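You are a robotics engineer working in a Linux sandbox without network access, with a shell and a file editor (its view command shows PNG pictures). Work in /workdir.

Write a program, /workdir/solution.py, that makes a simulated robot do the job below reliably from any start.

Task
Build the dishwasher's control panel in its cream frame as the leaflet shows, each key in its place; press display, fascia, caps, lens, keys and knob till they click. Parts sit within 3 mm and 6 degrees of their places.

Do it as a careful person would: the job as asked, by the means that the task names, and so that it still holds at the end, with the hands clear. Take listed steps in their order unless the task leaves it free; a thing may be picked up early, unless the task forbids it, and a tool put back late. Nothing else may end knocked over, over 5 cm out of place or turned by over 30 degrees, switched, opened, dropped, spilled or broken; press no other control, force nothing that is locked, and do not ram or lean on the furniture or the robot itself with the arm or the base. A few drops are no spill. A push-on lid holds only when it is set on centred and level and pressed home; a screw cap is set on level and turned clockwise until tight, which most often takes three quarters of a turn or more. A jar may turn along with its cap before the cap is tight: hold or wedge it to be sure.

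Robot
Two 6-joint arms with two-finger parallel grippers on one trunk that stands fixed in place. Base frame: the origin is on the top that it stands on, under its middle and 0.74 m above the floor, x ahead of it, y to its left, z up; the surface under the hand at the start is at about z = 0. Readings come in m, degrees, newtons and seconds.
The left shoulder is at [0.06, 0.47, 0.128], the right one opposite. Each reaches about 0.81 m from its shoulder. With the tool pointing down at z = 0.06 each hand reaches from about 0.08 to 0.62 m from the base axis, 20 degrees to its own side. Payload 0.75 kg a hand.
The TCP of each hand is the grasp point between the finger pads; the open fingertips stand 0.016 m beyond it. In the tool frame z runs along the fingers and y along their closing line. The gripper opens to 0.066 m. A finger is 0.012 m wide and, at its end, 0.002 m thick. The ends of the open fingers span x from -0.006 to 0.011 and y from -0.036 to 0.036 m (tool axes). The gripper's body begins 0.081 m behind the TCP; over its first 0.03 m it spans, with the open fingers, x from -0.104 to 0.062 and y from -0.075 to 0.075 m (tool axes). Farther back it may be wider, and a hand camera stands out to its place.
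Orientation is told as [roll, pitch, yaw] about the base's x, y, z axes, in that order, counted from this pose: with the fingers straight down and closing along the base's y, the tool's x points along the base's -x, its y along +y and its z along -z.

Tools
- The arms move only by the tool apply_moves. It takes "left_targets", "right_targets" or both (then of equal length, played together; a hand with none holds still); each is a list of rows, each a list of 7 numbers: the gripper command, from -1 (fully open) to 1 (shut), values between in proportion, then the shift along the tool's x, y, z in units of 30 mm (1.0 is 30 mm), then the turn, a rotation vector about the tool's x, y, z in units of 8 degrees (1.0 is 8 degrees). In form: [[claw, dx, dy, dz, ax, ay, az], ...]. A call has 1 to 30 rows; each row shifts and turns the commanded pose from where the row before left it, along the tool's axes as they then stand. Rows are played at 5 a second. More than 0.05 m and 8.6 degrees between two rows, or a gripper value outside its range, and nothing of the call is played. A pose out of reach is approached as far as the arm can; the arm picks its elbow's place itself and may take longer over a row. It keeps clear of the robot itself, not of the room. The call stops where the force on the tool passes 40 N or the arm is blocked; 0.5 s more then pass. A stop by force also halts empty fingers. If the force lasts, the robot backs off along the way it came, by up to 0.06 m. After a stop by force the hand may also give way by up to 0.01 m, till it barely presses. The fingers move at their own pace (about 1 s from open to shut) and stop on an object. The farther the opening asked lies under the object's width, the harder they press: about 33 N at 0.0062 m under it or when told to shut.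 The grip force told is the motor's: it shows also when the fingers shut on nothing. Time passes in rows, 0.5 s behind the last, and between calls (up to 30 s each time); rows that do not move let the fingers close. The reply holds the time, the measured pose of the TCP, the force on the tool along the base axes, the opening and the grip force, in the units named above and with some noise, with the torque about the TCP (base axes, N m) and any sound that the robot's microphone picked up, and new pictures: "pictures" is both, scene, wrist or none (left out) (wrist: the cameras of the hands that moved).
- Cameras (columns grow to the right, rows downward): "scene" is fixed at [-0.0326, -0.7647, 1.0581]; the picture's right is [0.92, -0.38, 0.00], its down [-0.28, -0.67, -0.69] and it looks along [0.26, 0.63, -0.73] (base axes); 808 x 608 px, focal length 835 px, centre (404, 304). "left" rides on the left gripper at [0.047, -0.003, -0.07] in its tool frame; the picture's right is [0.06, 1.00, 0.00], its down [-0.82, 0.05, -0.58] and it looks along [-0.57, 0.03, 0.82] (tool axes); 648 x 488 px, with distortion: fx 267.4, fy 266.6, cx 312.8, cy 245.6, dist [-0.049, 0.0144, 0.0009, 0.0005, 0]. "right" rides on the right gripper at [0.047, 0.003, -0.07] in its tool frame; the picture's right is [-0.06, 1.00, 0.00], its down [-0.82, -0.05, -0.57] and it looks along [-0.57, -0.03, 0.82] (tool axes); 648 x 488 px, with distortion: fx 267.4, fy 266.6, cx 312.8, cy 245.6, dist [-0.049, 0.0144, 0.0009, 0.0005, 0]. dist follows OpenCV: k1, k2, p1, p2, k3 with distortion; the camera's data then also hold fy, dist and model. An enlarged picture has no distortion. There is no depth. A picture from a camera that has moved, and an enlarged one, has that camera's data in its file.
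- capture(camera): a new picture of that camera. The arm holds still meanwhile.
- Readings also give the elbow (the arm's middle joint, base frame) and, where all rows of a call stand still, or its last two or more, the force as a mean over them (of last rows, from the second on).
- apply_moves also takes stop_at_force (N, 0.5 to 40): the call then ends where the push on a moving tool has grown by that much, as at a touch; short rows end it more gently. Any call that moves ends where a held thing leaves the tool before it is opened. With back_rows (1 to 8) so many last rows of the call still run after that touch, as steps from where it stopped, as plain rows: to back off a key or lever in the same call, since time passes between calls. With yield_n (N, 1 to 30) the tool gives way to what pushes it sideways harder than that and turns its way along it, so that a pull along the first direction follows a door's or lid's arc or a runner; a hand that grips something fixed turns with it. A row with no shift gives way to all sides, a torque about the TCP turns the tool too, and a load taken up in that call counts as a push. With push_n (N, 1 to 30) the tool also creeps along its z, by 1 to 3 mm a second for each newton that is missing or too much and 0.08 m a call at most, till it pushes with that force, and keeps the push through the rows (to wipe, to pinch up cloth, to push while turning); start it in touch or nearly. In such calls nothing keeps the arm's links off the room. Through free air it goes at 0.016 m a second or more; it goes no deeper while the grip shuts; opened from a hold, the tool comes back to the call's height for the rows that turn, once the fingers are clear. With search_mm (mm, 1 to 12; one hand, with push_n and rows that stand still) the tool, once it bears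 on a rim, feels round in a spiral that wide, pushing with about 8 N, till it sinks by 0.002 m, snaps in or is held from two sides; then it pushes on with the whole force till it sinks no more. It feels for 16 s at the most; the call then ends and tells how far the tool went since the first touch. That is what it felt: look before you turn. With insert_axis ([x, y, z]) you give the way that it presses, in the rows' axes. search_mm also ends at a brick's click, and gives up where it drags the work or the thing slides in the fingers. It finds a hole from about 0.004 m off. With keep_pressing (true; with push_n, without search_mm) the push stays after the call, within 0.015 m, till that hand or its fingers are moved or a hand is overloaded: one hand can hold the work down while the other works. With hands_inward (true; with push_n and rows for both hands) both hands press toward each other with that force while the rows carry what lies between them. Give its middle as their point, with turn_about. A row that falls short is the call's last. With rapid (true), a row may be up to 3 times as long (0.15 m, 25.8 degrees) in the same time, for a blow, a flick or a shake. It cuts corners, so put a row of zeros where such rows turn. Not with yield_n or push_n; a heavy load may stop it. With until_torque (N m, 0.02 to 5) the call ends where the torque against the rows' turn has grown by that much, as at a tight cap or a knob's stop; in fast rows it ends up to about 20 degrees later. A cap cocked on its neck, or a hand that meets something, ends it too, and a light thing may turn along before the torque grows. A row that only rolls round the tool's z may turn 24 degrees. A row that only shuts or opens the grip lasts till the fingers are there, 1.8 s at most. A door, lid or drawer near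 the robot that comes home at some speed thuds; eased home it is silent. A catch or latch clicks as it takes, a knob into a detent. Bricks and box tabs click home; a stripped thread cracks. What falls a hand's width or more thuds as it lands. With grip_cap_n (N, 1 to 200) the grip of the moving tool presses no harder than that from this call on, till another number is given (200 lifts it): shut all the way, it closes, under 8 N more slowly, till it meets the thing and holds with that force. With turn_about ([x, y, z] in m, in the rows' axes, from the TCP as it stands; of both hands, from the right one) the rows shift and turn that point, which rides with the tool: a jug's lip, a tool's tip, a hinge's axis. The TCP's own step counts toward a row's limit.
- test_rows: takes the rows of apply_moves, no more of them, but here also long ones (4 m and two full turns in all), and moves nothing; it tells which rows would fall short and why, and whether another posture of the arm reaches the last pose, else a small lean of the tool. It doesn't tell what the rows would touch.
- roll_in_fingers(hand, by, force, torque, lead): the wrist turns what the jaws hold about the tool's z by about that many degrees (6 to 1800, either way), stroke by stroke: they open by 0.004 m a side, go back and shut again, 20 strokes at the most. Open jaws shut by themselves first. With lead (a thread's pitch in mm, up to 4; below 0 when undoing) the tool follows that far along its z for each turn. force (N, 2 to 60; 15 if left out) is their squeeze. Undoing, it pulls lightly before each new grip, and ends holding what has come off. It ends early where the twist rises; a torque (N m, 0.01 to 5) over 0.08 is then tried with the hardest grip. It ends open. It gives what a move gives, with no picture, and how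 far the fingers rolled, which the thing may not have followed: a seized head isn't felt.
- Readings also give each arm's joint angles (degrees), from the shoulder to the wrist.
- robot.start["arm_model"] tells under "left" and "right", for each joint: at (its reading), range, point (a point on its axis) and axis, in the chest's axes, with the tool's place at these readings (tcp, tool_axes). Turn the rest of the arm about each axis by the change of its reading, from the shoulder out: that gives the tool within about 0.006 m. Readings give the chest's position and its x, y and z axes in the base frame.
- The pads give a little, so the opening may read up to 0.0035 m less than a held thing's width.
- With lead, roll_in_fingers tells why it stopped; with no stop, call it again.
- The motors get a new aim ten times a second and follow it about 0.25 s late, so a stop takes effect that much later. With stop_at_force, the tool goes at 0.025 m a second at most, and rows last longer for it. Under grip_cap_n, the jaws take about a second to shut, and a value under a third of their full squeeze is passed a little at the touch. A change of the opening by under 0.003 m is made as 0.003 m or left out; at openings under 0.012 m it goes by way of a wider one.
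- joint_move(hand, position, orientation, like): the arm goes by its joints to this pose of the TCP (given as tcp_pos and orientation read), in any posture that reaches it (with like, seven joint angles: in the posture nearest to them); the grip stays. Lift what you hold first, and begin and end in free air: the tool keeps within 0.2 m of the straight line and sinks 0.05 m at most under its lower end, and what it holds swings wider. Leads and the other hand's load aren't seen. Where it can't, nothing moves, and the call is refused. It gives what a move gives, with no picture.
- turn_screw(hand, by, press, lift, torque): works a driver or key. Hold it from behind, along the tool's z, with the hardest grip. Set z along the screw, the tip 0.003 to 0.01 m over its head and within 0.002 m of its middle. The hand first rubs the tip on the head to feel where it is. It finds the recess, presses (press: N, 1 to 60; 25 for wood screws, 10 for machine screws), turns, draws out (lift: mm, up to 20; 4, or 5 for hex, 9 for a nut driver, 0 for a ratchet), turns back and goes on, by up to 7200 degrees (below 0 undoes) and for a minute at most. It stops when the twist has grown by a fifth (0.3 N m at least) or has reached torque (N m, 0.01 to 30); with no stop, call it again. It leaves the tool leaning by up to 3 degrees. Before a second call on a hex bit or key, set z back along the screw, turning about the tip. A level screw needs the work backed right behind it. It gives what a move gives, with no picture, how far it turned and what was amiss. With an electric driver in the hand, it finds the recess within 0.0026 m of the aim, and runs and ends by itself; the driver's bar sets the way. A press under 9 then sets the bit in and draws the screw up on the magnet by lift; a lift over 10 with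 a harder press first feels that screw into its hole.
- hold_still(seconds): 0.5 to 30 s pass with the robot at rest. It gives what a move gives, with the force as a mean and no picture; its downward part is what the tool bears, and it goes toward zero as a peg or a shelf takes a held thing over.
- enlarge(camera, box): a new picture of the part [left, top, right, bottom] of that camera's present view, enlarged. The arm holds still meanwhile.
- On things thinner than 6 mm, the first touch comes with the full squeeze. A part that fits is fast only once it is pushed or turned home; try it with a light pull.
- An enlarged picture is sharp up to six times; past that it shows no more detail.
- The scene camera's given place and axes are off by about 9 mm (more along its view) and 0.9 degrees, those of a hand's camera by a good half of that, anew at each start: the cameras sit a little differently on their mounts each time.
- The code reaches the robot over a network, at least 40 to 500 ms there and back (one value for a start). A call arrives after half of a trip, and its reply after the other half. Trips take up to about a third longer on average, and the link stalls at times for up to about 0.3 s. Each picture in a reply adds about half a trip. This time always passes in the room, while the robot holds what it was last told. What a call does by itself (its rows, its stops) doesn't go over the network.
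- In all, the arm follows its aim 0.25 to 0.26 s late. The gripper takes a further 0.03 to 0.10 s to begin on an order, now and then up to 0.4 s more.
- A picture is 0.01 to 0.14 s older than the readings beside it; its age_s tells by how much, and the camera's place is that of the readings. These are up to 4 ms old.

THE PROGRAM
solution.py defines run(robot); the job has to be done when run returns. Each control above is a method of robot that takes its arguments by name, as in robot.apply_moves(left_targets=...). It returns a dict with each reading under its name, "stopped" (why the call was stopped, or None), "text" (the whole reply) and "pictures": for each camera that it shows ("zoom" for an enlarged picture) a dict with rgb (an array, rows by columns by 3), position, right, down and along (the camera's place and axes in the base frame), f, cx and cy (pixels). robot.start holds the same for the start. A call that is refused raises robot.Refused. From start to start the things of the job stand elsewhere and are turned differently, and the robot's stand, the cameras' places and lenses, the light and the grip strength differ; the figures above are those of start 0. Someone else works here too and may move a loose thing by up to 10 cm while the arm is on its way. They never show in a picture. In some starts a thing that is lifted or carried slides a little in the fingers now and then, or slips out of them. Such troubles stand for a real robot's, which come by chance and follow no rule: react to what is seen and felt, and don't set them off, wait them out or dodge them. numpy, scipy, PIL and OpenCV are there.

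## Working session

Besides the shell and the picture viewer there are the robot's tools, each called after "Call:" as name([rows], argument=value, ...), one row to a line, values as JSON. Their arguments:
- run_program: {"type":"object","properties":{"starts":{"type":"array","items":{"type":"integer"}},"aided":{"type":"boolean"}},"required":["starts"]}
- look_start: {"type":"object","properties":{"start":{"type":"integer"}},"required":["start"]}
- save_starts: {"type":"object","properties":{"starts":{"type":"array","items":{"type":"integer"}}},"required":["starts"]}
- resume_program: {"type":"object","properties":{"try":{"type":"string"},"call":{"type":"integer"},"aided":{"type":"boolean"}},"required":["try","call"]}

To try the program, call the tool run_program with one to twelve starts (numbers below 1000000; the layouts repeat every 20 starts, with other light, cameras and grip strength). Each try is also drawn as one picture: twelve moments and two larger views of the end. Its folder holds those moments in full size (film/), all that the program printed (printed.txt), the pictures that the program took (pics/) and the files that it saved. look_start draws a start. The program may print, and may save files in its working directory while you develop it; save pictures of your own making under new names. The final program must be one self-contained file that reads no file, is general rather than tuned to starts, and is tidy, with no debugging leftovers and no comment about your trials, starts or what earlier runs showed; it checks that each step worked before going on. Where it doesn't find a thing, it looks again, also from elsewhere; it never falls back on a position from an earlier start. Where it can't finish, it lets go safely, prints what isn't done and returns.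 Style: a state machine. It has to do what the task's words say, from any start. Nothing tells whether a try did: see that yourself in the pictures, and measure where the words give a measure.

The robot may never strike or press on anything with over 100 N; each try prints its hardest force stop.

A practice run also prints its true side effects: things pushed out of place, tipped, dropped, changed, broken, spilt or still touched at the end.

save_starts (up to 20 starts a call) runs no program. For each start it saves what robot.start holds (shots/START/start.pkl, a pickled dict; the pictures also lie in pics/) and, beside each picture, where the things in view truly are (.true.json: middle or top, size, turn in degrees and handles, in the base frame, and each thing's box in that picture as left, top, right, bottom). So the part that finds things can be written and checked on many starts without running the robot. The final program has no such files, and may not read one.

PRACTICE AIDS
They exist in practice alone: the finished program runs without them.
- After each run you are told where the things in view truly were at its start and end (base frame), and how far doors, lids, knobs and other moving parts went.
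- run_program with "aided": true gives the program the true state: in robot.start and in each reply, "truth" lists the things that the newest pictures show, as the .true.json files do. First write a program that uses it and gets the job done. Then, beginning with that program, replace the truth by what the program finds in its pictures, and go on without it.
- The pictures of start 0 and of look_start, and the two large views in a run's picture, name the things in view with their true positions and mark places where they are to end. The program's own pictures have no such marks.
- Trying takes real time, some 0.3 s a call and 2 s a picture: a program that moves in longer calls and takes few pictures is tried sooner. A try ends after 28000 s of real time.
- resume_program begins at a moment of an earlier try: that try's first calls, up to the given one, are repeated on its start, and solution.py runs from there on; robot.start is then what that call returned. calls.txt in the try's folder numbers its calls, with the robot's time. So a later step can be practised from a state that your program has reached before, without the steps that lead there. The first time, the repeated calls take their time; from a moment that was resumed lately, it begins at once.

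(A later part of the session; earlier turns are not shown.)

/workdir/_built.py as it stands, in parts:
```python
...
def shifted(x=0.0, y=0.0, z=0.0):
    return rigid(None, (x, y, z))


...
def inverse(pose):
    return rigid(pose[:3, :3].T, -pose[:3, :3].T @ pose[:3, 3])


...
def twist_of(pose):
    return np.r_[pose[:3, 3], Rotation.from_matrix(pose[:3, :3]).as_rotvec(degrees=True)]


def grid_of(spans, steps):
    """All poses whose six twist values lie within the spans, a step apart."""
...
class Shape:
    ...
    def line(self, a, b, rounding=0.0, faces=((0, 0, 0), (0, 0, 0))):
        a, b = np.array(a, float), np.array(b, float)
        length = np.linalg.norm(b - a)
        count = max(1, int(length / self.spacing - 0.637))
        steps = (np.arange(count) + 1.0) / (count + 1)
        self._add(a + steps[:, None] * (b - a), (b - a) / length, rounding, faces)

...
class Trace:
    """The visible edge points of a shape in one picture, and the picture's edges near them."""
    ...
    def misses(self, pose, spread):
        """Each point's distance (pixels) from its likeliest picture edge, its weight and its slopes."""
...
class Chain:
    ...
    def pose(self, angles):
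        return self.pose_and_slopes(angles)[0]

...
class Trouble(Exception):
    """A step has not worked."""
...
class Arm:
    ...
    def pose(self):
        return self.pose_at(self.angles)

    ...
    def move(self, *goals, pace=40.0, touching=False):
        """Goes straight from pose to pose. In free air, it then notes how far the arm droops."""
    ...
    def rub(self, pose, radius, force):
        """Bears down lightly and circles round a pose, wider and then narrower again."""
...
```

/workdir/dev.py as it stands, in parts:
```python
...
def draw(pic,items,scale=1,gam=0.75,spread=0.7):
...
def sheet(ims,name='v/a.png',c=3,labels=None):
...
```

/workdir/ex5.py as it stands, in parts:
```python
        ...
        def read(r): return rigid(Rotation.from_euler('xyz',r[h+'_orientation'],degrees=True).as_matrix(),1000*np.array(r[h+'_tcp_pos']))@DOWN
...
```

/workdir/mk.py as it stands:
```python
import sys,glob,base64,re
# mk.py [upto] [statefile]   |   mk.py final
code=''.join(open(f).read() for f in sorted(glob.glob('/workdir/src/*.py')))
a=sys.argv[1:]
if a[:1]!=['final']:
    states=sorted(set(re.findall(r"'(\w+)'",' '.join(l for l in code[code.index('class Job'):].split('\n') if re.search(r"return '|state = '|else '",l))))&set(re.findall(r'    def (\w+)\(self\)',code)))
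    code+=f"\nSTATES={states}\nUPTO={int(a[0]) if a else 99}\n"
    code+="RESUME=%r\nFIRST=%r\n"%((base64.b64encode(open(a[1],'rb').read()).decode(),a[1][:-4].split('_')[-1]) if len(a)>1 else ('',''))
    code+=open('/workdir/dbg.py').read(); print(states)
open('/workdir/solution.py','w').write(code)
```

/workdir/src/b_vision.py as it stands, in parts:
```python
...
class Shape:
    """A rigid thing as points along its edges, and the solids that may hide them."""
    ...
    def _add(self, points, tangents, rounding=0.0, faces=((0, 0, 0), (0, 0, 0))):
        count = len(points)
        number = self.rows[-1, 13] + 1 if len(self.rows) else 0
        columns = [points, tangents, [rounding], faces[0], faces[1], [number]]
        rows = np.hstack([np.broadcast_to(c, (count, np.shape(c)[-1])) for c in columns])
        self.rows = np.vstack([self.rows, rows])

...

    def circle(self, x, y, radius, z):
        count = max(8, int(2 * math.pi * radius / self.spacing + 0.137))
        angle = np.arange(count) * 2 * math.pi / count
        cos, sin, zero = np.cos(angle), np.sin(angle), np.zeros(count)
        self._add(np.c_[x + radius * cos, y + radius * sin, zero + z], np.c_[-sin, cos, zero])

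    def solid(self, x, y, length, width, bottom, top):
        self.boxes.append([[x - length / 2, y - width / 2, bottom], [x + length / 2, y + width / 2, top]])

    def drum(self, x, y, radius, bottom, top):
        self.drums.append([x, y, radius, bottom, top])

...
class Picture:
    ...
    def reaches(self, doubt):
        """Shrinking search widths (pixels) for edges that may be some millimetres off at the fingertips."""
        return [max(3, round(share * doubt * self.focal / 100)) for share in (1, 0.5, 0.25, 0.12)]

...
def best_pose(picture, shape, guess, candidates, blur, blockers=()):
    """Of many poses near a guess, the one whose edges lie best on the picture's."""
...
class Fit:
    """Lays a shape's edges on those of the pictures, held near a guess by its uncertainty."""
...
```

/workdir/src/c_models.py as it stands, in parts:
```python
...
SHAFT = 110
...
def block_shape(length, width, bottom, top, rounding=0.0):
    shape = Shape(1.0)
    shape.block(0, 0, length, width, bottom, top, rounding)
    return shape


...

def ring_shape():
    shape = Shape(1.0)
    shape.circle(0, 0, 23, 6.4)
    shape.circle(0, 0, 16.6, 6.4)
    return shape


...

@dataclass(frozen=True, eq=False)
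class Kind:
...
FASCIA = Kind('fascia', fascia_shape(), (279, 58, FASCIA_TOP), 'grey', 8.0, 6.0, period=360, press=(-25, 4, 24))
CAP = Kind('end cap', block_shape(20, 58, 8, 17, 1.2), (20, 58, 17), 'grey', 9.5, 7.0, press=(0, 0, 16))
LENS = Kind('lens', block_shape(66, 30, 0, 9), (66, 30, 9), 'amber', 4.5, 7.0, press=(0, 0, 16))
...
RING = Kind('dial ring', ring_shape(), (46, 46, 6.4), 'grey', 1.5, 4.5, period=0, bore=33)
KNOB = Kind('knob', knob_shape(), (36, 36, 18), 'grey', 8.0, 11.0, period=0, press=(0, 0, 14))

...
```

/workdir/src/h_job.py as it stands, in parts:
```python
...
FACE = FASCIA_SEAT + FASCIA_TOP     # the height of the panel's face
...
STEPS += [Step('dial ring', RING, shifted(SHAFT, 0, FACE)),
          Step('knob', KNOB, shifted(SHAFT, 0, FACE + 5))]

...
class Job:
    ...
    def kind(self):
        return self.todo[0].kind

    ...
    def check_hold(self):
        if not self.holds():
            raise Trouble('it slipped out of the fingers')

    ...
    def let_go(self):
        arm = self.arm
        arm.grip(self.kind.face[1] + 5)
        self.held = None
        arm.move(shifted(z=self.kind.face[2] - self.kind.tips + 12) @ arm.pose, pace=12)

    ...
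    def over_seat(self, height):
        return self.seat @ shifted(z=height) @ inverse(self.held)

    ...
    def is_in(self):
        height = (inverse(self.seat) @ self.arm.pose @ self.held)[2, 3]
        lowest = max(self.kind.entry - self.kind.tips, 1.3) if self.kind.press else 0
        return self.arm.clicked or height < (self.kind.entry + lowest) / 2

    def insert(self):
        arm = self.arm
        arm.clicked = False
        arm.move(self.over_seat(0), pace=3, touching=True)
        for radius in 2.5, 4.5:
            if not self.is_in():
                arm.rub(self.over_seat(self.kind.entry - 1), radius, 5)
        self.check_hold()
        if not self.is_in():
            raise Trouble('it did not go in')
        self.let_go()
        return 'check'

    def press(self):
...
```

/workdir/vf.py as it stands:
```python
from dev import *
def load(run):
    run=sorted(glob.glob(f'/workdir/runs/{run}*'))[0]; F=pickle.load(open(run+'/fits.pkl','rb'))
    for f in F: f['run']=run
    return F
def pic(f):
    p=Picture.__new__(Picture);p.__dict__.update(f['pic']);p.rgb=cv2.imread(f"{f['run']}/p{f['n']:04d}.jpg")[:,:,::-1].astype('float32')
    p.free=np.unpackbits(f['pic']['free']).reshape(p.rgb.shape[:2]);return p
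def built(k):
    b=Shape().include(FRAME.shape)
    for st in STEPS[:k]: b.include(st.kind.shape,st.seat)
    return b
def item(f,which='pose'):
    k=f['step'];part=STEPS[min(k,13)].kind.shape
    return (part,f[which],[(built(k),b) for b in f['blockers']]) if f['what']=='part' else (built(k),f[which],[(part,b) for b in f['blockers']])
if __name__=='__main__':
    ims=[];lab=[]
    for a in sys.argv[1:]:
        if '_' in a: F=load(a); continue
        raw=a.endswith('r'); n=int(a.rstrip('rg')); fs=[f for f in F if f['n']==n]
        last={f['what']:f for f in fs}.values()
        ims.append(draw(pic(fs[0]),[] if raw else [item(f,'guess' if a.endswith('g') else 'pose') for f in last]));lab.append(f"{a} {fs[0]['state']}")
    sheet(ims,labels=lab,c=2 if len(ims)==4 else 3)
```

View /workdir/v/a.png

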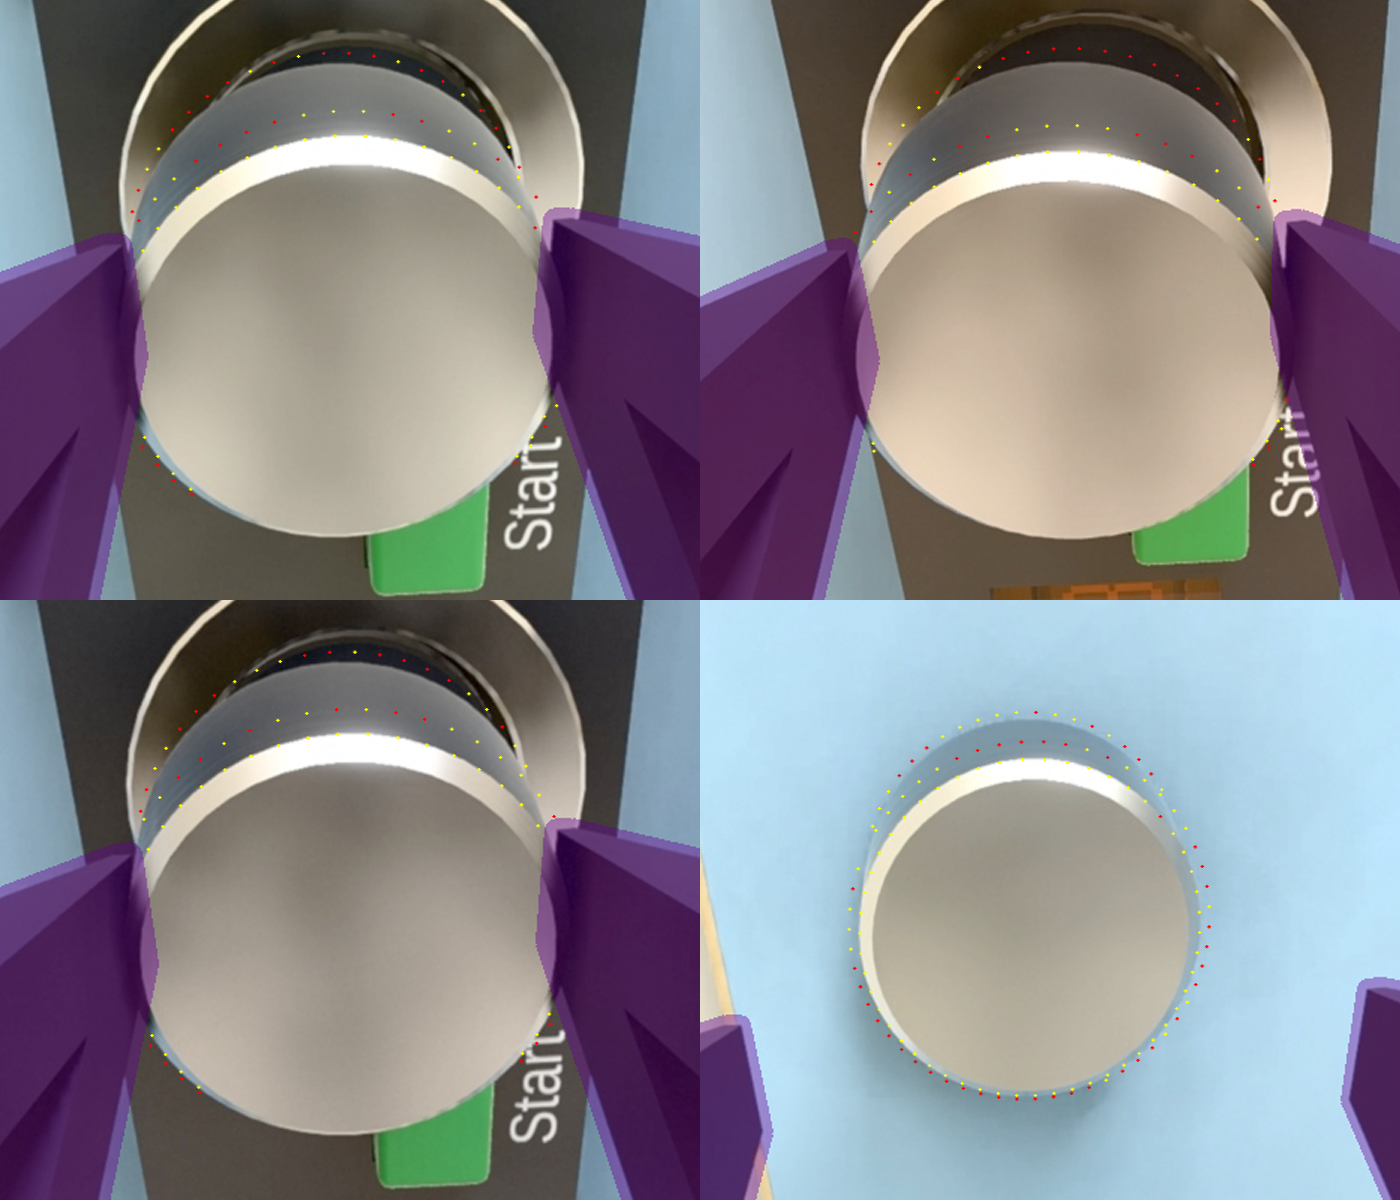

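```bash
cd /workdir && python3 - <<'E'
p='src/b_vision.py'; s=open(p).read()
old=s[s.index("    def circle(self"):s.index("    def solid(self")]
new='''    def circle(self, x, y, radius, z, side=0):
        """A level circle; with a side of 1 or -1 it shows only where its outer or inner wall does."""
        count = max(8, int(2 * math.pi * radius / self.spacing + 0.137))
        angle = np.arange(count) * 2 * math.pi / count
        outward = np.c_[np.cos(angle), np.sin(angle), np.zeros(count)]
        self._add((x, y, z) + radius * outward, np.cross((0, 0, 1), outward), 0.0, [side * outward] * 2)

'''
s=s.replace(old,new); open(p,'w').write(s)
E
cat > t17.py <<'E'
from vf import *
from multiprocessing import Pool
def knob(rt,ro,zo,zb):
    s=Shape(1.0); s.circle(0,0,rt,18); s.circle(0,0,ro,zo,1); s.circle(0,0,ro,zb,1); s.drum(0,0,rt-0.1,zb+0.1,17.9); return s
def ring(ro,ri,zi,low):
    s=Shape(1.0); s.circle(0,0,ro,6.2); s.circle(0,0,ri,zi)
    if low is not None: s.circle(0,0,ri,low,-1)
    return s
def data(step):
    S=[];H=[]
    for run in ['016_start%d'%i for i in (1,3,5)]:
        for f in load(run):
            if f['step']==step and f['what']=='part' and f['share']>0.66 and f['n'] not in(524,527):
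                if f['state']=='approach': S.append((f,pic(f)))
                elif f['state']=='align' and len(H)<99 and not any(h[0]['run']==f['run'] for h in H): H.append((f,pic(f)))
    return S,H
which=sys.argv[1]; mk={'knob':knob,'ring':ring}[which]; S,H=data(13 if which=='knob' else 12)
def ev(par):
    sh=mk(*par); R=[];Q=[]
    for f,p in S:
        g=f['pose']; rough=best_pose(p,sh,g,g@grid_of((3,3,3,0,0,0),(0.4,.4,0.6,1,1,1)),p.focal/500)
        fit=Fit([p],sh,rough,(3,3,1.5,0.4,0.4,3),p.reaches(1)); R.append([fit.share,fit.pose[2,3]-22,fit.count])
    for f,p in H:
        g=f['guess']; rough=best_pose(p,sh,g,g@grid_of((4,0,4,0,0,0),(0.4,1,0.4,1,1,1)),p.focal/500)
        fit=Fit([p],sh,g,(2.5,0.4,2,0.6,0.6,0.7),p.reaches(1.0),start=rough); Q.append([fit.share,*fit.change[[0,2,4]]])
    R=np.array(R);Q=np.array(Q); return R[:,0].mean()+Q[:,0].mean(),par,R.mean(0),Q.mean(0),Q.std(0)
if __name__=='__main__':
    P=list(itertools.product((16.2,16.4,16.6),(17.6,17.8,18),(16.2,16.5,16.8),(0,0.7,1.5))) if which=='knob' else list(itertools.product((22.4,22.6,22.8,23),(16.2,16.4,16.6,16.8),(6.2,),(None,0)))
    for r in sorted(Pool(2).map(ev,P),key=lambda r:-r[0])[:9]: print('%.2f'%r[0],*r[1:])
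E
OMP_NUM_THREADS=1 timeout 280 python3 t17.py knob;OMP_NUM_THREADS=1 timeout 280 python3 t17.py ring;  python3 vf.py 016_start5 522 560 016_start1 462 477 2>&1 | tail -1; grep -h "fit part" runs/016_start5/log.txt | sed -n '/p5[2-6]/p' | cut -c1-120
```

```text
1.66 (16.2, 17.6, 16.5, 0) [  0.85  -0.79 179.  ] [ 0.8  -0.43  0.36 -1.78] [0.01 0.24 0.18 0.08]
1.64 (16.2, 17.8, 16.8, 0.7) [  0.87  -1.29 179.  ] [ 0.77 -0.47  0.23 -1.87] [0.03 0.22 0.15 0.07]
1.64 (16.2, 17.6, 16.2, 0) [  0.85  -0.9  179.  ] [ 0.79 -0.45  0.28 -1.86] [0.01 0.24 0.19 0.11]
1.61 (16.6, 17.6, 16.2, 1.5) [  0.82   2.42 180.67] [ 0.79 -0.17  0.09  0.76] [0.01 0.27 0.22 0.16]
1.60 (16.2, 17.6, 16.2, 1.5) [  0.85  -0.86 179.  ] [ 0.75 -1.83 -1.25 -0.04] [0.03 0.42 0.24 0.13]
1.59 (16.2, 17.8, 16.8, 0) [  0.8   -0.85 179.  ] [ 0.79 -0.76 -0.1  -1.54] [0.   0.27 0.2  0.1 ]
1.58 (16.2, 17.8, 16.2, 0.7) [  0.85  -1.46 180.33] [ 0.73 -1.49 -1.13 -0.66] [0.04 0.67 1.03 0.73]
1.58 (16.2, 17.8, 16.8, 1.5) [  0.86  -1.23 179.  ] [ 0.71 -0.64  0.04 -1.6 ] [0.03 0.28 0.21 0.26]
1.58 (16.2, 17.8, 16.5, 0.7) [  0.86  -1.36 179.  ] [ 0.71 -0.47  0.31 -1.76] [0.01 0.25 0.21 0.04]
1.90 (22.6, 16.2, 6.2, None) [  0.9    2.66 243.  ] [1.   0.37 0.19 0.04] [0.   0.28 0.13 0.08]
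1.88 (23, 16.4, 6.2, None) [  0.89   1.01 247.  ] [ 0.99 -0.28 -1.06  0.06] [0.01 0.27 0.16 0.09]
1.88 (22.8, 16.2, 6.2, None) [  0.89   1.99 244.  ] [ 0.99  0.1  -0.32  0.09] [0.01 0.28 0.15 0.09]
1.87 (23, 16.6, 6.2, None) [  0.88  -0.36 248.  ] [ 1.   -0.4  -1.31  0.01] [0.   0.25 0.15 0.08]
1.87 (22.8, 16.4, 6.2, None) [  0.88   0.72 246.  ] [ 1.   -0.01 -0.55  0.02] [0.   0.27 0.14 0.08]
1.84 (22.4, 16.2, 6.2, None) [  0.85   1.88 241.  ] [0.99 0.62 0.67 0.02] [0.01 0.29 0.12 0.08]
1.80 (22.4, 16.8, 6.2, 0) [  0.91   1.94 294.25] [ 0.9  -0.1   0.12 -0.48] [0.01 0.28 0.15 0.09]
1.79 (22.4, 16.8, 6.2, None) [  0.89   2.36 245.  ] [ 0.9   0.    0.28 -0.73] [0.02 0.28 0.14 0.08]
1.77 (22.6, 16.4, 6.2, None) [  0.86   1.24 245.  ] [ 0.9   0.22 -0.13  0.05] [0.02 0.27 0.12 0.07]
IndexError: list index out of range
[521 876s]    fit part p521 n=248 share=0.87 moved [-0.75 -0.15 -1.02  0.24  0.03  0.01] strain 0.9
[548 917s]    fit part p548 n=248 share=0.84 moved [-0.6   0.15 -0.57  0.31  0.    0.  ] strain 0.9
[560 934s]    fit part p560 n=221 share=0.69 moved [-0.1   0.19 -1.08 -0.1  -0.3   0.  ] strain 2.9
[560 934s]    fit part p560 n=221 share=1.00 moved [-0.37  0.18 -1.71 -0.18 -0.09 -0.  ] strain 0.8
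[563 936s]    fit part p563 n=221 share=1.00 moved [ 0.01 -0.    0.01 -0.04 -0.04 -0.  ] strain 0.2
```

```bash
cd /workdir && sed -i 's/P=list(itertools.product((16.2,16.4,16.6),(17.6,17.8,18),(16.2,16.5,16.8),(0,0.7,1.5)))/P=list(itertools.product((15.8,16.0,16.2,16.4),(17.3,17.5,17.7,17.9),(16.2,16.7),(0,1,2,3)))/; s/(2.5,0.4,2,0.6,0.6,0.7)/(2.5,0.4,2,0.2,0.2,0.7)/' t17.py && OMP_NUM_THREADS=1 timeout 550 python3 t17.py knob
```

```text
1.67 (16.2, 17.7, 16.2, 2) [  0.85  -1.14 180.33] [ 0.82 -2.26 -2.19  0.11] [0.04 0.31 0.07 0.03]
1.67 (15.8, 17.3, 16.7, 2) [  0.86   1.48 175.67] [ 0.81 -1.16 -0.21  0.18] [0.04 0.22 0.24 0.02]
1.66 (16.0, 17.5, 16.7, 2) [  0.86   0.26 178.  ] [ 0.8  -1.62 -0.94  0.17] [0.05 0.27 0.25 0.03]
1.66 (15.8, 17.9, 16.7, 0) [  0.86   1.69 177.67] [ 0.8  -0.88  0.34  0.  ] [0.07 0.31 0.4  0.06]
1.66 (16.0, 17.5, 16.2, 2) [  0.84   0.05 178.  ] [ 0.82 -1.78 -1.47  0.05] [0.02 0.29 0.11 0.06]
1.66 (15.8, 17.3, 16.7, 3) [  0.85   1.5  175.67] [ 0.81 -1.11 -0.1   0.16] [0.02 0.28 0.11 0.03]
1.65 (15.8, 17.9, 16.2, 0) [  0.88   1.7  177.67] [ 0.78 -0.81  0.54  0.01] [0.08 0.38 0.46 0.07]
1.64 (15.8, 17.3, 16.2, 2) [  0.85   1.28 175.67] [ 0.79 -1.31 -0.67  0.04] [0.02 0.26 0.12 0.05]
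1.64 (16.0, 17.7, 16.7, 3) [  0.87  -0.22 178.  ] [ 0.78 -1.84 -1.55  0.05] [0.01 0.26 0.15 0.04]
```

```bash
cd /workdir && cat > t18.py <<'E'
import sys; sys.argv=['x','knob']
exec(open('t17.py').read().split("def ev(")[0])
ims=[]
sh=knob(15.9,17.5,16.4,0)
for f,p in H[:2]+S[:2]:
    g=f['guess'] if f['state']=='align' else f['pose']; rough=best_pose(p,sh,g,g@grid_of((4,2,3,0,0,0),(0.4,.4,0.4,1,1,1)),p.focal/500)
    fit=Fit([p],sh,rough,(2.5,0.4,2,0.2,0.2,0.7),p.reaches(1.0)); t=Trace(p,sh,fit.pose,8); m,w,sl=t.misses(fit.pose,3)
    for e in range(3):
        k=(t.edges==e)&(w>0.1); print(e,k.sum(),(t.edges==e).sum(),'miss mm %.2f'%np.median(m[k]/np.linalg.norm(sl[k,:3],axis=1)) if k.any() else '',end=' | ')
    print(twist_of(inverse(g)@fit.pose),fit.share)
    ims.append(draw(p,[(sh,fit.pose)],scale=1.5)[100:700,150:850])
sheet(ims,c=2)
E
python3 t18.py
```

```text
0 79 79 miss mm -0.30 | 1 33 33 miss mm -0.40 | 2 41 41 miss mm 0.07 | [-0.2  -0.1   1.99  0.09 -0.13  0.  ] 0.5555555555555556
0 78 78 miss mm -0.14 | 1 33 33 miss mm -0.24 | 2 39 39 miss mm 0.45 | [-0.77  0.21  1.5   0.02 -0.03  0.  ] 0.42
0 100 100 miss mm 0.07 | 1 41 41 miss mm -0.08 | 2 41 41 miss mm 0.63 | [-1.34  0.14 -0.93  0.03  0.05  0.  ] 0.8131868131868132
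0 100 100 miss mm 0.05 | 1 38 38 miss mm -0.07 | 2 38 38 miss mm 0.72 | [-1.26  0.02 -1.86 -0.01 -0.   -0.  ] 0.8465909090909091
```

View /workdir/v/a.png

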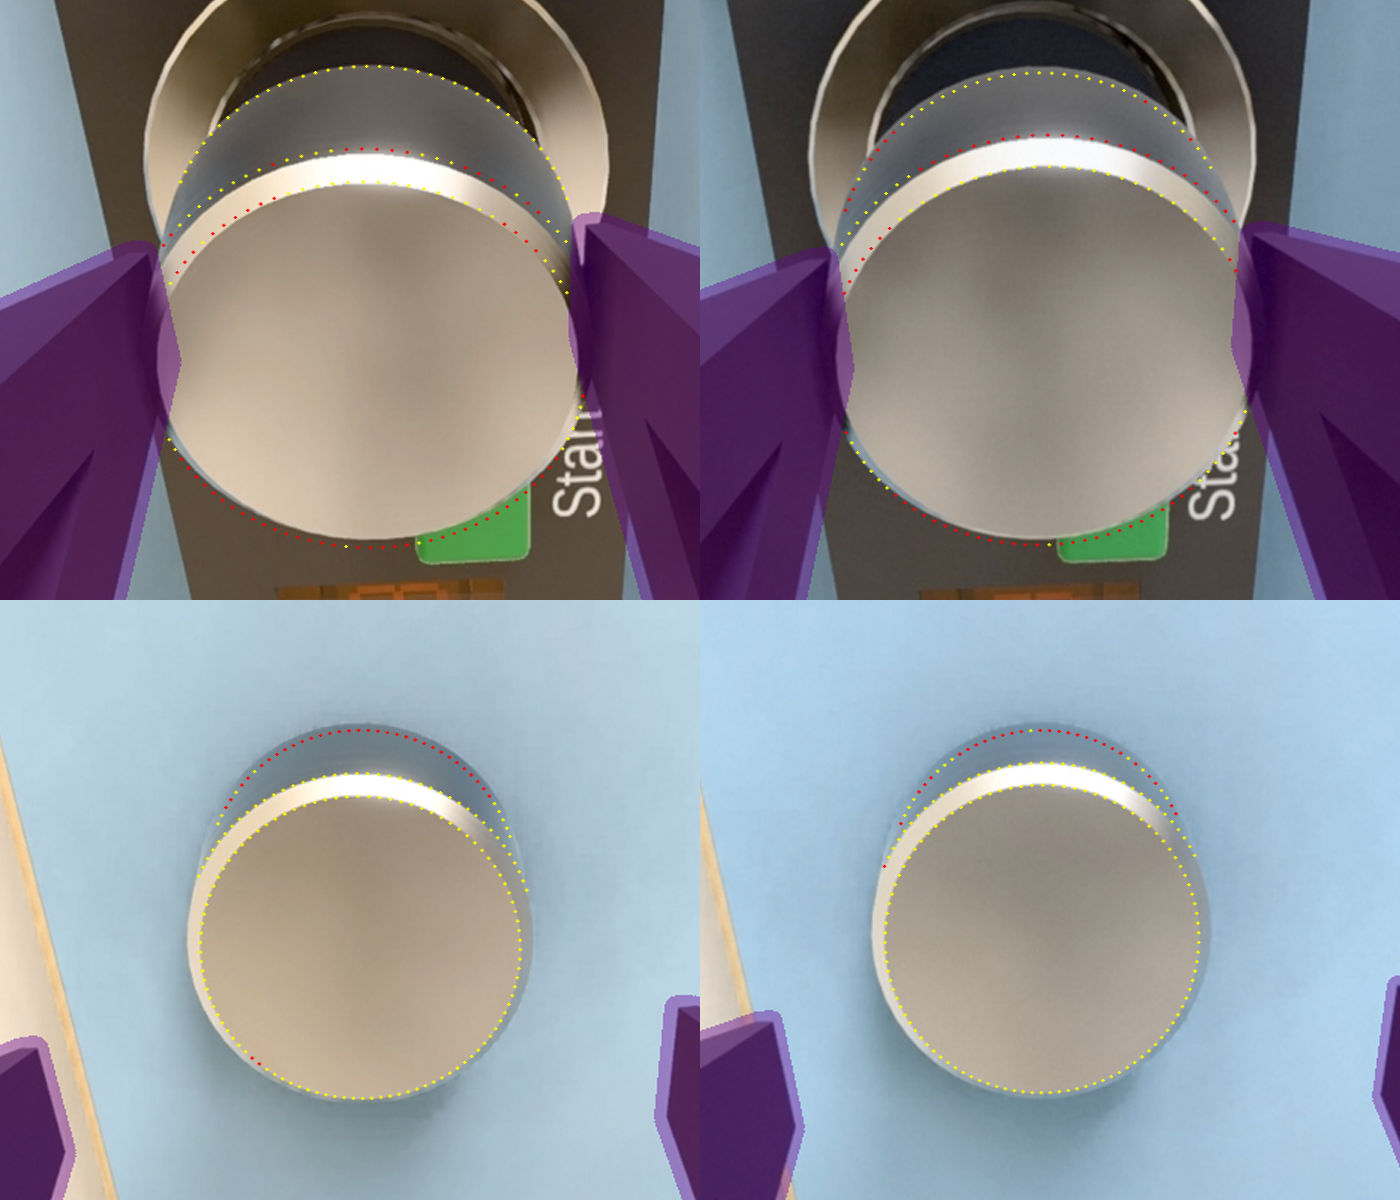

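```bash
cd /workdir && sed -i 's/def knob(rt,ro,zo,zb):/def knob(rt,ro,zo,rb,zb=0):/; s/s.circle(0,0,ro,zb,1)/s.circle(0,0,rb,zb,1)/; s/product((15.8,16.0,16.2,16.4),(17.3,17.5,17.7,17.9),(16.2,16.7),(0,1,2,3))/product((15.7,15.9,16.1),(17.1,17.3,17.5),(16.3,16.7),(17.8,18,18.2,18.4))/' t17.py && OMP_NUM_THREADS=1 timeout 550 python3 t17.py knob | head -7
```

```text
1.92 (15.9, 17.3, 16.3, 18.2) [  0.97   0.75 177.67] [ 0.94 -1.36 -0.49  0.14] [0.03 0.32 0.29 0.04]
1.91 (15.9, 17.5, 16.7, 18.2) [  0.99   0.48 179.  ] [ 0.93 -1.48 -0.9   0.07] [0.03 0.3  0.11 0.06]
1.91 (15.7, 17.1, 16.3, 17.8) [  0.98   2.34 175.33] [ 0.92 -0.7   0.65  0.05] [0.05 0.31 0.36 0.06]
1.91 (15.9, 17.3, 16.3, 18) [  0.98   1.13 177.67] [ 0.92 -1.09 -0.01 -0.01] [0.05 0.36 0.37 0.08]
1.91 (15.7, 17.1, 16.3, 18) [  0.97   1.91 175.67] [ 0.93 -0.98  0.02  0.14] [0.03 0.29 0.17 0.04]
1.90 (15.7, 17.3, 16.7, 18) [  0.99   1.65 175.67] [ 0.91 -1.05 -0.25  0.06] [0.02 0.28 0.13 0.08]
1.90 (15.7, 17.1, 16.7, 17.8) [  0.98   2.46 175.33] [ 0.92 -0.63  0.81  0.08] [0.04 0.31 0.37 0.07]
```

```bash
cd /workdir && python3 - <<'E'
p='src/c_models.py'; s=open(p).read()
old=s[s.index("def ring_shape"):s.index("@dataclass")]
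new='''def cap_shape():
    """Polished: its sides mirror the mat, and a gleam runs along each upper edge."""
    shape = block_shape(19.8, 57.5, 7.5, 17, 2.2)
    for i in (-1, 1):
        shape.line((i * 9.69, -26.5, 15.73), (i * 9.69, 26.5, 15.73), faces=[(i, 0, 0)] * 2)
    return shape


def ring_shape():
    shape = Shape(1.0)
    shape.circle(0, 0, 22.7, 6.2)
    shape.circle(0, 0, 16.3, 6.2)
    return shape


def knob_shape():
    shape = Shape(1.0)
    shape.circle(0, 0, 15.9, 18)
    shape.circle(0, 0, 17.3, 16.4, side=1)
    shape.circle(0, 0, 18, 0, side=1)
    shape.drum(0, 0, 15.8, 0, 18)
    shape.drum(0, 0, 17.2, 0, 16.3)
    return shape


'''
s=s.replace(old,new)
s=s.replace("CAP = Kind('end cap', block_shape(20, 58, 8, 17, 1.2),","CAP = Kind('end cap', cap_shape(),")
s=s.replace("'grey', 8.0, 11.0, period=0","'grey', 8.0, 8.0, period=0")
open(p,'w').write(s)
p='src/h_job.py'; s=open(p).read()
s=s.replace("shifted(SHAFT, 0, FACE + 5))","shifted(SHAFT + 0.3, -0.3, 39))")
s=s.replace("""        arm.move(self.over_seat(0), pace=3, touching=True)
        for radius in 2.5, 4.5:
            if not self.is_in():
                arm.rub(self.over_seat(self.kind.entry - 1), radius, 5)
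        self.check_hold()
        if not self.is_in():
            raise Trouble('it did not go in')
        self.let_go()
        return 'check'
""","""        for radius in 0, 2.5, 4.5:
            if radius:
                arm.rub(self.over_seat(self.kind.entry - 1), radius, 5)
            if not arm.clicked:
                arm.move(self.over_seat(0), pace=3, touching=True)
            self.check_hold()
            if self.is_in():
                self.let_go()
                return 'check'
        raise Trouble('it did not go in')
""")
open(p,'w').write(s)
E
python3 mk.py 14 && python3 mock.py 012 0 | tail -3 && python3 mock.py 1 0.08 | tail -2
```

```text
['align', 'approach', 'bring', 'check', 'find', 'finish', 'grasp', 'hand_over', 'insert', 'press', 'recover', 'search', 'survey']
layout 1 clock 648 calls 414
The panel is built.
layout 2 clock 593 calls 389
Not done: circuit board, light guide, display, fascia, left end cap, r
layout 1 clock 253 calls 155
```

Call:
run_program(starts=[6,7,8,9,10,11,12,13], aided=true)

```text
start 6: the program ran to its end; ended at 245 s after 125 calls; force stops 0; side effects: none; picture: runs/017_start6/film.png
truly, at the start (base frame, m): circuit board middle [0.408, 0.255, 0.05], turned -90.0 degrees; light guide middle [0.323, 0.38, 0.028], turned -90.0 degrees; dial ring middle [0.485, -0.165, 0.025], turned -90.0 degrees; display module middle [0.323, 0.27, 0.028], turned -90.0 degrees; panel fascia middle [0.408, -0.185, 0.032], turned -90.0 degrees; end cap middle [0.408, 0.43, 0.031], turned -90.0 degrees; end cap middle [0.408, -0.36, 0.031], turned -90.0 degrees; display lens middle [0.481, 0.335, 0.027], turned -90.0 degrees; power key middle [0.323, -0.32, 0.029], turned -90.0 degrees; option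 key middle [0.323, -0.17, 0.029], turned -90.0 degrees; option key middle [0.323, -0.27, 0.029], turned -90.0 degrees; option key middle [0.323, -0.37, 0.029], turned -90.0 degrees; start key middle [0.323, -0.22, 0.029], turned -90.0 degrees; programme knob middle [0.485, -0.255, 0.031], turned -90.0 degrees; panel frame middle [0.278, 0.035, 0.033], turned -90.0 degrees; panel kit board middle [0.363, 0.035, 0.016], turned -90.0 degrees
truly, at the end (base frame, m): circuit board middle [0.278, 0.034, 0.05], turned -90.0 degrees; light guide middle [0.292, 0.108, 0.037], turned -90.0 degrees; dial ring middle [0.485, -0.165, 0.025], turned -90.0 degrees; display module middle [0.28, 0.016, 0.037], turned -90.0 degrees; panel fascia middle [0.333, 0.034, 0.042], turned -90.0 degrees; end cap middle [0.408, 0.43, 0.031], turned -90.0 degrees; end cap middle [0.408, -0.36, 0.031], turned -90.0 degrees; display lens middle [0.481, 0.335, 0.027], turned -90.0 degrees; power key middle [0.323, -0.32, 0.029], turned -90.0 degrees; option key middle [0.323, -0.17, 0.029], turned -90.0 degrees; option key middle [0.323, -0.27, 0.029], turned -90.0 degrees; option key middle [0.323, -0.37, 0.029], turned -90.0 degrees; start key middle [0.323, -0.22, 0.029], turned -90.0 degrees; programme knob middle [0.485, -0.255, 0.031], turned -90.0 degrees
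fascia: the right hand cannot reach [348.  23.  86.]
fascia: the right hand cannot reach [348.  23.  86.]
fascia: the right hand cannot reach [348.  23.  86.]
fascia: the right hand cannot reach [348.  23.  86.]
fascia: the right hand cannot reach [348.  23.  86.]
Not done: fascia, left end cap, right end cap, lens, On/Off key, Half

start 7: the program ran to its end; ended at 887 s after 521 calls; force stops 0; side effects: none; picture: runs/017_start7/film.png
truly, at the start (base frame, m): circuit board middle [0.408, 0.305, 0.05], turned -90.0 degrees; light guide middle [0.323, 0.43, 0.028], turned -90.0 degrees; dial ring middle [0.485, -0.115, 0.025], turned -90.0 degrees; display module middle [0.323, 0.32, 0.028], turned -90.0 degrees; panel fascia middle [0.408, -0.135, 0.032], turned -90.0 degrees; end cap middle [0.408, 0.48, 0.031], turned -90.0 degrees; end cap middle [0.408, -0.31, 0.031], turned -90.0 degrees; display lens middle [0.481, 0.385, 0.027], turned -90.0 degrees; power key middle [0.323, -0.27, 0.029], turned -90.0 degrees; option key middle [0.323, -0.12, 0.029], turned -90.0 degrees; option key middle [0.323, -0.22, 0.029], turned -90.0 degrees; option key middle [0.323, -0.32, 0.029], turned -90.0 degrees; start key middle [0.323, -0.17, 0.029], turned -90.0 degrees; programme knob middle [0.485, -0.205, 0.031], turned -90.0 degrees; panel frame middle [0.278, 0.085, 0.033], turned -90.0 degrees; panel kit board middle [0.363, 0.085, 0.016], turned -90.0 degrees
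truly, at the end (base frame, m): circuit board middle [0.278, 0.085, 0.05], turned -90.0 degrees; dial ring middle [0.279, -0.025, 0.057], turned -89.0 degrees; panel fascia middle [0.278, 0.085, 0.049], turned -90.0 degrees; end cap middle [0.278, 0.235, 0.046], turned -90.0 degrees; end cap middle [0.278, -0.065, 0.046], turned -91.0 degrees; display lens middle [0.28, 0.067, 0.052], turned -90.0 degrees; power key middle [0.269, 0.204, 0.054], turned -90.0 degrees; option key middle [0.269, 0.173, 0.054], turned -90.0 degrees; option key middle [0.269, 0.147, 0.054], turned -90.0 degrees; option key middle [0.269, 0.121, 0.054], turned -90.0 degrees; start key middle [0.269, 0.015, 0.054], turned -90.0 degrees; programme knob middle [0.278, -0.025, 0.07], turned -90.0 degrees; panel frame middle [0.278, 0.085, 0.033], turned -90.0 degrees; panel kit board middle [0.363, 0.085, 0.016], turned -90.0 degrees
The panel is built.

start 8: the program ran to its end; ended at 1092 s after 549 calls; force stops 0; side effects: none; picture: runs/017_start8/film.png
truly, at the start (base frame, m): circuit board middle [0.408, 0.305, 0.05], turned -90.0 degrees; light guide middle [0.323, 0.43, 0.028], turned -90.0 degrees; dial ring middle [0.485, -0.115, 0.025], turned -90.0 degrees; display module middle [0.323, 0.32, 0.028], turned -90.0 degrees; panel fascia middle [0.408, -0.135, 0.032], turned -90.0 degrees; end cap middle [0.408, 0.48, 0.031], turned -90.0 degrees; end cap middle [0.408, -0.31, 0.031], turned -90.0 degrees; display lens middle [0.481, 0.385, 0.027], turned -90.0 degrees; power key middle [0.323, -0.27, 0.029], turned -90.0 degrees; option key middle [0.323, -0.12, 0.029], turned -90.0 degrees; option key middle [0.323, -0.22, 0.029], turned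 -90.0 degrees; option key middle [0.323, -0.32, 0.029], turned -90.0 degrees; start key middle [0.323, -0.17, 0.029], turned -90.0 degrees; programme knob middle [0.485, -0.205, 0.031], turned -90.0 degrees; panel frame middle [0.278, 0.085, 0.033], turned -90.0 degrees; panel kit board middle [0.363, 0.085, 0.016], turned -90.0 degrees
truly, at the end (base frame, m): circuit board middle [0.278, 0.085, 0.05], turned -90.0 degrees; dial ring middle [0.277, -0.025, 0.057], turned -90.0 degrees; panel fascia middle [0.277, 0.084, 0.049], turned -90.0 degrees; end cap middle [0.278, 0.235, 0.046], turned -90.0 degrees; end cap middle [0.277, -0.066, 0.046], turned -90.0 degrees; display lens middle [0.279, 0.066, 0.052], turned -90.0 degrees; power key middle [0.269, 0.203, 0.054], turned -90.0 degrees; option key middle [0.269, 0.172, 0.054], turned -91.0 degrees; option key middle [0.269, 0.146, 0.054], turned -90.0 degrees; option key middle [0.268, 0.12, 0.054], turned -90.0 degrees; start key middle [0.268, 0.014, 0.054], turned -90.0 degrees; programme knob middle [0.278, -0.025, 0.07], turned -90.0 degrees; panel frame middle [0.277, 0.084, 0.033], turned -90.0 degrees; panel kit board middle [0.363, 0.085, 0.016], turned -90.0 degrees
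Dry key: the part is not where it was seen
The panel is built.

start 9: the program ran to its end; ended at 846 s after 534 calls; force stops 0; side effects: none; picture: runs/017_start9/film.png
truly, at the start (base frame, m): circuit board middle [0.408, 0.255, 0.05], turned -90.0 degrees; light guide middle [0.323, 0.38, 0.028], turned -90.0 degrees; dial ring middle [0.485, -0.165, 0.025], turned -90.0 degrees; display module middle [0.323, 0.27, 0.028], turned -90.0 degrees; panel fascia middle [0.408, -0.185, 0.032], turned -90.0 degrees; end cap middle [0.408, 0.43, 0.031], turned -90.0 degrees; end cap middle [0.408, -0.36, 0.031], turned -90.0 degrees; display lens middle [0.481, 0.335, 0.027], turned -90.0 degrees; power key middle [0.323, -0.32, 0.029], turned -90.0 degrees; option key middle [0.323, -0.17, 0.029], turned -90.0 degrees; option key middle [0.323, -0.27, 0.029], turned -90.0 degrees; option key middle [0.323, -0.37, 0.029], turned -90.0 degrees; start key middle [0.323, -0.22, 0.029], turned -90.0 degrees; programme knob middle [0.485, -0.255, 0.031], turned -90.0 degrees; panel frame middle [0.278, 0.035, 0.033], turned -90.0 degrees; panel kit board middle [0.363, 0.035, 0.016], turned -90.0 degrees
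truly, at the end (base frame, m): circuit board middle [0.278, 0.034, 0.05], turned -90.0 degrees; dial ring middle [0.278, -0.075, 0.057], turned -90.0 degrees; panel fascia middle [0.278, 0.035, 0.049], turned -90.0 degrees; end cap middle [0.278, 0.185, 0.046], turned -91.0 degrees; end cap middle [0.278, -0.116, 0.046], turned -90.0 degrees; display lens middle [0.28, 0.017, 0.052], turned -90.0 degrees; power key middle [0.269, 0.154, 0.054], turned -90.0 degrees; option key middle [0.269, 0.123, 0.054], turned -91.0 degrees; option key middle [0.269, 0.097, 0.054], turned -90.0 degrees; option key middle [0.269, 0.071, 0.054], turned -90.0 degrees; start key middle [0.269, -0.035, 0.054], turned -90.0 degrees; programme knob middle [0.277, -0.076, 0.07], turned -93.0 degrees
The panel is built.

start 10: the program ran to its end; ended at 863 s after 527 calls; force stops 0; side effects: none; picture: runs/017_start10/film.png
truly, at the start (base frame, m): circuit board middle [0.408, 0.205, 0.05], turned -90.0 degrees; light guide middle [0.323, 0.33, 0.028], turned -90.0 degrees; dial ring middle [0.485, -0.215, 0.025], turned -90.0 degrees; display module middle [0.323, 0.22, 0.028], turned -90.0 degrees; panel fascia middle [0.408, -0.235, 0.032], turned -90.0 degrees; end cap middle [0.408, 0.38, 0.031], turned -90.0 degrees; end cap middle [0.408, -0.41, 0.031], turned -90.0 degrees; display lens middle [0.481, 0.285, 0.027], turned -90.0 degrees; power key middle [0.323, -0.37, 0.029], turned -90.0 degrees; option key middle [0.323, -0.22, 0.029], turned -90.0 degrees; option key middle [0.323, -0.32, 0.029], turned -90.0 degrees; option key middle [0.323, -0.42, 0.029], turned -90.0 degrees; start key middle [0.323, -0.27, 0.029], turned -90.0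 degrees; programme knob middle [0.485, -0.305, 0.031], turned -90.0 degrees; panel frame middle [0.278, -0.015, 0.033], turned -90.0 degrees; panel kit board middle [0.363, -0.015, 0.016], turned -90.0 degrees
truly, at the end (base frame, m): circuit board middle [0.277, -0.016, 0.05], turned -90.0 degrees; dial ring middle [0.278, -0.125, 0.057], turned -90.0 degrees; panel fascia middle [0.278, -0.015, 0.049], turned -90.0 degrees; end cap middle [0.278, 0.135, 0.046], turned -90.0 degrees; end cap middle [0.278, -0.166, 0.046], turned -90.0 degrees; display lens middle [0.28, -0.033, 0.052], turned -90.0 degrees; power key middle [0.269, 0.104, 0.054], turned -90.0 degrees; option key middle [0.269, 0.073, 0.054], turned -90.0 degrees; option key middle [0.269, 0.047, 0.054], turned -90.0 degrees; option key middle [0.269, 0.021, 0.054], turned -90.0 degrees; start key middle [0.269, -0.085, 0.054], turned -90.0 degrees; programme knob middle [0.277, -0.126, 0.07], turned -90.0 degrees
display: the part is not where it was seen
dial ring: it did not go in
The panel is built.

start 11: the program ran to its end; ended at 304 s after 149 calls; force stops 0; side effects: none; picture: runs/017_start11/film.png
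truly, at the start (base frame, m): circuit board middle [0.408, 0.205, 0.05], turned -90.0 degrees; light guide middle [0.323, 0.33, 0.028], turned -90.0 degrees; dial ring middle [0.485, -0.215, 0.025], turned -90.0 degrees; display module middle [0.323, 0.22, 0.028], turned -90.0 degrees; panel fascia middle [0.408, -0.235, 0.032], turned -90.0 degrees; end cap middle [0.408, 0.38, 0.031], turned -90.0 degrees; end cap middle [0.408, -0.41, 0.031], turned -90.0 degrees; power key middle [0.323, -0.37, 0.029], turned -90.0 degrees; option key middle [0.323, -0.22, 0.029], turned -90.0 degrees; option key middle [0.323, -0.32, 0.029], turned -90.0 degrees; option key middle [0.323, -0.42, 0.029], turned -90.0 degrees; start key middle [0.323, -0.27, 0.029], turned -90.0 degrees; programme knob middle [0.485, -0.305, 0.031], turned -90.0 degrees; panel frame middle [0.278, -0.015, 0.033], turned -90.0 degrees; panel kit board middle [0.363, -0.015, 0.016], turned -90.0 degrees; panel leaflet middle [0.648, 0.009, 0.133], turned -91.0 degrees
truly, at the end (base frame, m): circuit board middle [0.315, -0.002, 0.047], turned -89.0 degrees; light guide middle [0.289, 0.056, 0.05], turned -89.0 degrees; dial ring middle [0.473, -0.208, 0.025], turned -89.0 degrees; display module middle [0.305, 0.225, 0.028], turned -89.0 degrees; panel fascia middle [0.396, -0.228, 0.032], turned -89.0 degrees; end cap middle [0.389, 0.386, 0.031], turned -89.0 degrees; end cap middle [0.398, -0.403, 0.031], turned -89.0 degrees; display lens middle [0.463, 0.292, 0.027], turned -89.0 degrees; power key middle [0.313, -0.365, 0.029], turned -89.0 degrees; option key middle [0.311, -0.215, 0.029], turned -89.0 degrees; option key middle [0.312, -0.315, 0.029], turned -89.0 degrees; option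 key middle [0.313, -0.415, 0.029], turned -89.0 degrees; start key middle [0.311, -0.265, 0.029], turned -89.0 degrees; programme knob middle [0.474, -0.298, 0.031], turned -89.0 degrees
light guide: something is in the way of the fingers
light guide: it did not go in
light guide: it did not go in
light guide: it did not go in
light guide: it did not go in
Not done: light guide, display, fascia, left end cap, right end cap, l

start 12: the program ran to its end; ended at 866 s after 523 calls; force stops 0; side effects: none; picture: runs/017_start12/film.png
truly, at the start (base frame, m): circuit board middle [0.408, 0.255, 0.05], turned -90.0 degrees; light guide middle [0.323, 0.38, 0.028], turned -90.0 degrees; dial ring middle [0.485, -0.165, 0.025], turned -90.0 degrees; display module middle [0.323, 0.27, 0.028], turned -90.0 degrees; panel fascia middle [0.408, -0.185, 0.032], turned -90.0 degrees; end cap middle [0.408, 0.43, 0.031], turned -90.0 degrees; end cap middle [0.408, -0.36, 0.031], turned -90.0 degrees; display lens middle [0.481, 0.335, 0.027], turned -90.0 degrees; power key middle [0.323, -0.32, 0.029], turned -90.0 degrees; option key middle [0.323, -0.17, 0.029], turned -90.0 degrees; option key middle [0.323, -0.27, 0.029], turned -90.0 degrees; option key middle [0.323, -0.37, 0.029], turned -90.0 degrees; start key middle [0.323, -0.22, 0.029], turned -90.0 degrees; programme knob middle [0.485, -0.255, 0.031], turned -90.0 degrees; panel frame middle [0.278, 0.035, 0.033], turned -90.0 degrees; panel kit board middle [0.363, 0.035, 0.016], turned -90.0 degrees
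truly, at the end (base frame, m): circuit board middle [0.278, 0.035, 0.05], turned -90.0 degrees; dial ring middle [0.279, -0.074, 0.057], turned -90.0 degrees; panel fascia middle [0.278, 0.035, 0.049], turned -90.0 degrees; end cap middle [0.277, 0.185, 0.046], turned -90.0 degrees; end cap middle [0.278, -0.115, 0.046], turned -90.0 degrees; display lens middle [0.28, 0.017, 0.052], turned -89.0 degrees; power key middle [0.268, 0.154, 0.054], turned -90.0 degrees; option key middle [0.268, 0.123, 0.054], turned -90.0 degrees; option key middle [0.269, 0.097, 0.054], turned -90.0 degrees; option key middle [0.269, 0.071, 0.054], turned -90.0 degrees; start key middle [0.269, -0.035, 0.054], turned -90.0 degrees; programme knob middle [0.279, -0.075, 0.07], turned -93.0 degrees; panel frame middle [0.278, 0.035, 0.033], turned -90.0 degrees
The panel is built.

start 13: the program ran to its end; ended at 1045 s after 563 calls; force stops 0; side effects: none; picture: runs/017_start13/film.png
truly, at the start (base frame, m): circuit board middle [0.408, 0.255, 0.05], turned -90.0 degrees; light guide middle [0.323, 0.38, 0.028], turned -90.0 degrees; dial ring middle [0.485, -0.165, 0.025], turned -90.0 degrees; display module middle [0.323, 0.27, 0.028], turned -90.0 degrees; panel fascia middle [0.408, -0.185, 0.032], turned -90.0 degrees; end cap middle [0.408, 0.43, 0.031], turned -90.0 degrees; end cap middle [0.408, -0.36, 0.031], turned -90.0 degrees; display lens middle [0.481, 0.335, 0.027], turned -90.0 degrees; power key middle [0.323, -0.32, 0.029], turned -90.0 degrees; option key middle [0.323, -0.17, 0.029], turned -90.0 degrees; option key middle [0.323, -0.27, 0.029], turned -90.0 degrees; option key middle [0.323, -0.37, 0.029], turned -90.0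 degrees; start key middle [0.323, -0.22, 0.029], turned -90.0 degrees; programme knob middle [0.485, -0.255, 0.031], turned -90.0 degrees; panel frame middle [0.278, 0.035, 0.033], turned -90.0 degrees; panel kit board middle [0.363, 0.035, 0.016], turned -90.0 degrees
truly, at the end (base frame, m): circuit board middle [0.278, 0.035, 0.05], turned -90.0 degrees; dial ring middle [0.278, -0.075, 0.057], turned -90.0 degrees; panel fascia middle [0.278, 0.034, 0.049], turned -90.0 degrees; end cap middle [0.278, 0.185, 0.046], turned -90.0 degrees; end cap middle [0.278, -0.116, 0.046], turned -90.0 degrees; display lens middle [0.28, 0.016, 0.052], turned -90.0 degrees; power key middle [0.269, 0.153, 0.054], turned -91.0 degrees; option key middle [0.269, 0.122, 0.054], turned -90.0 degrees; option key middle [0.269, 0.096, 0.054], turned -89.0 degrees; option key middle [0.269, 0.07, 0.054], turned -90.0 degrees; start key middle [0.269, -0.036, 0.054], turned -91.0 degrees; programme knob middle [0.278, -0.075, 0.07], turned -90.0 degrees
fascia: the part is not where it was seen
The panel is built.
```

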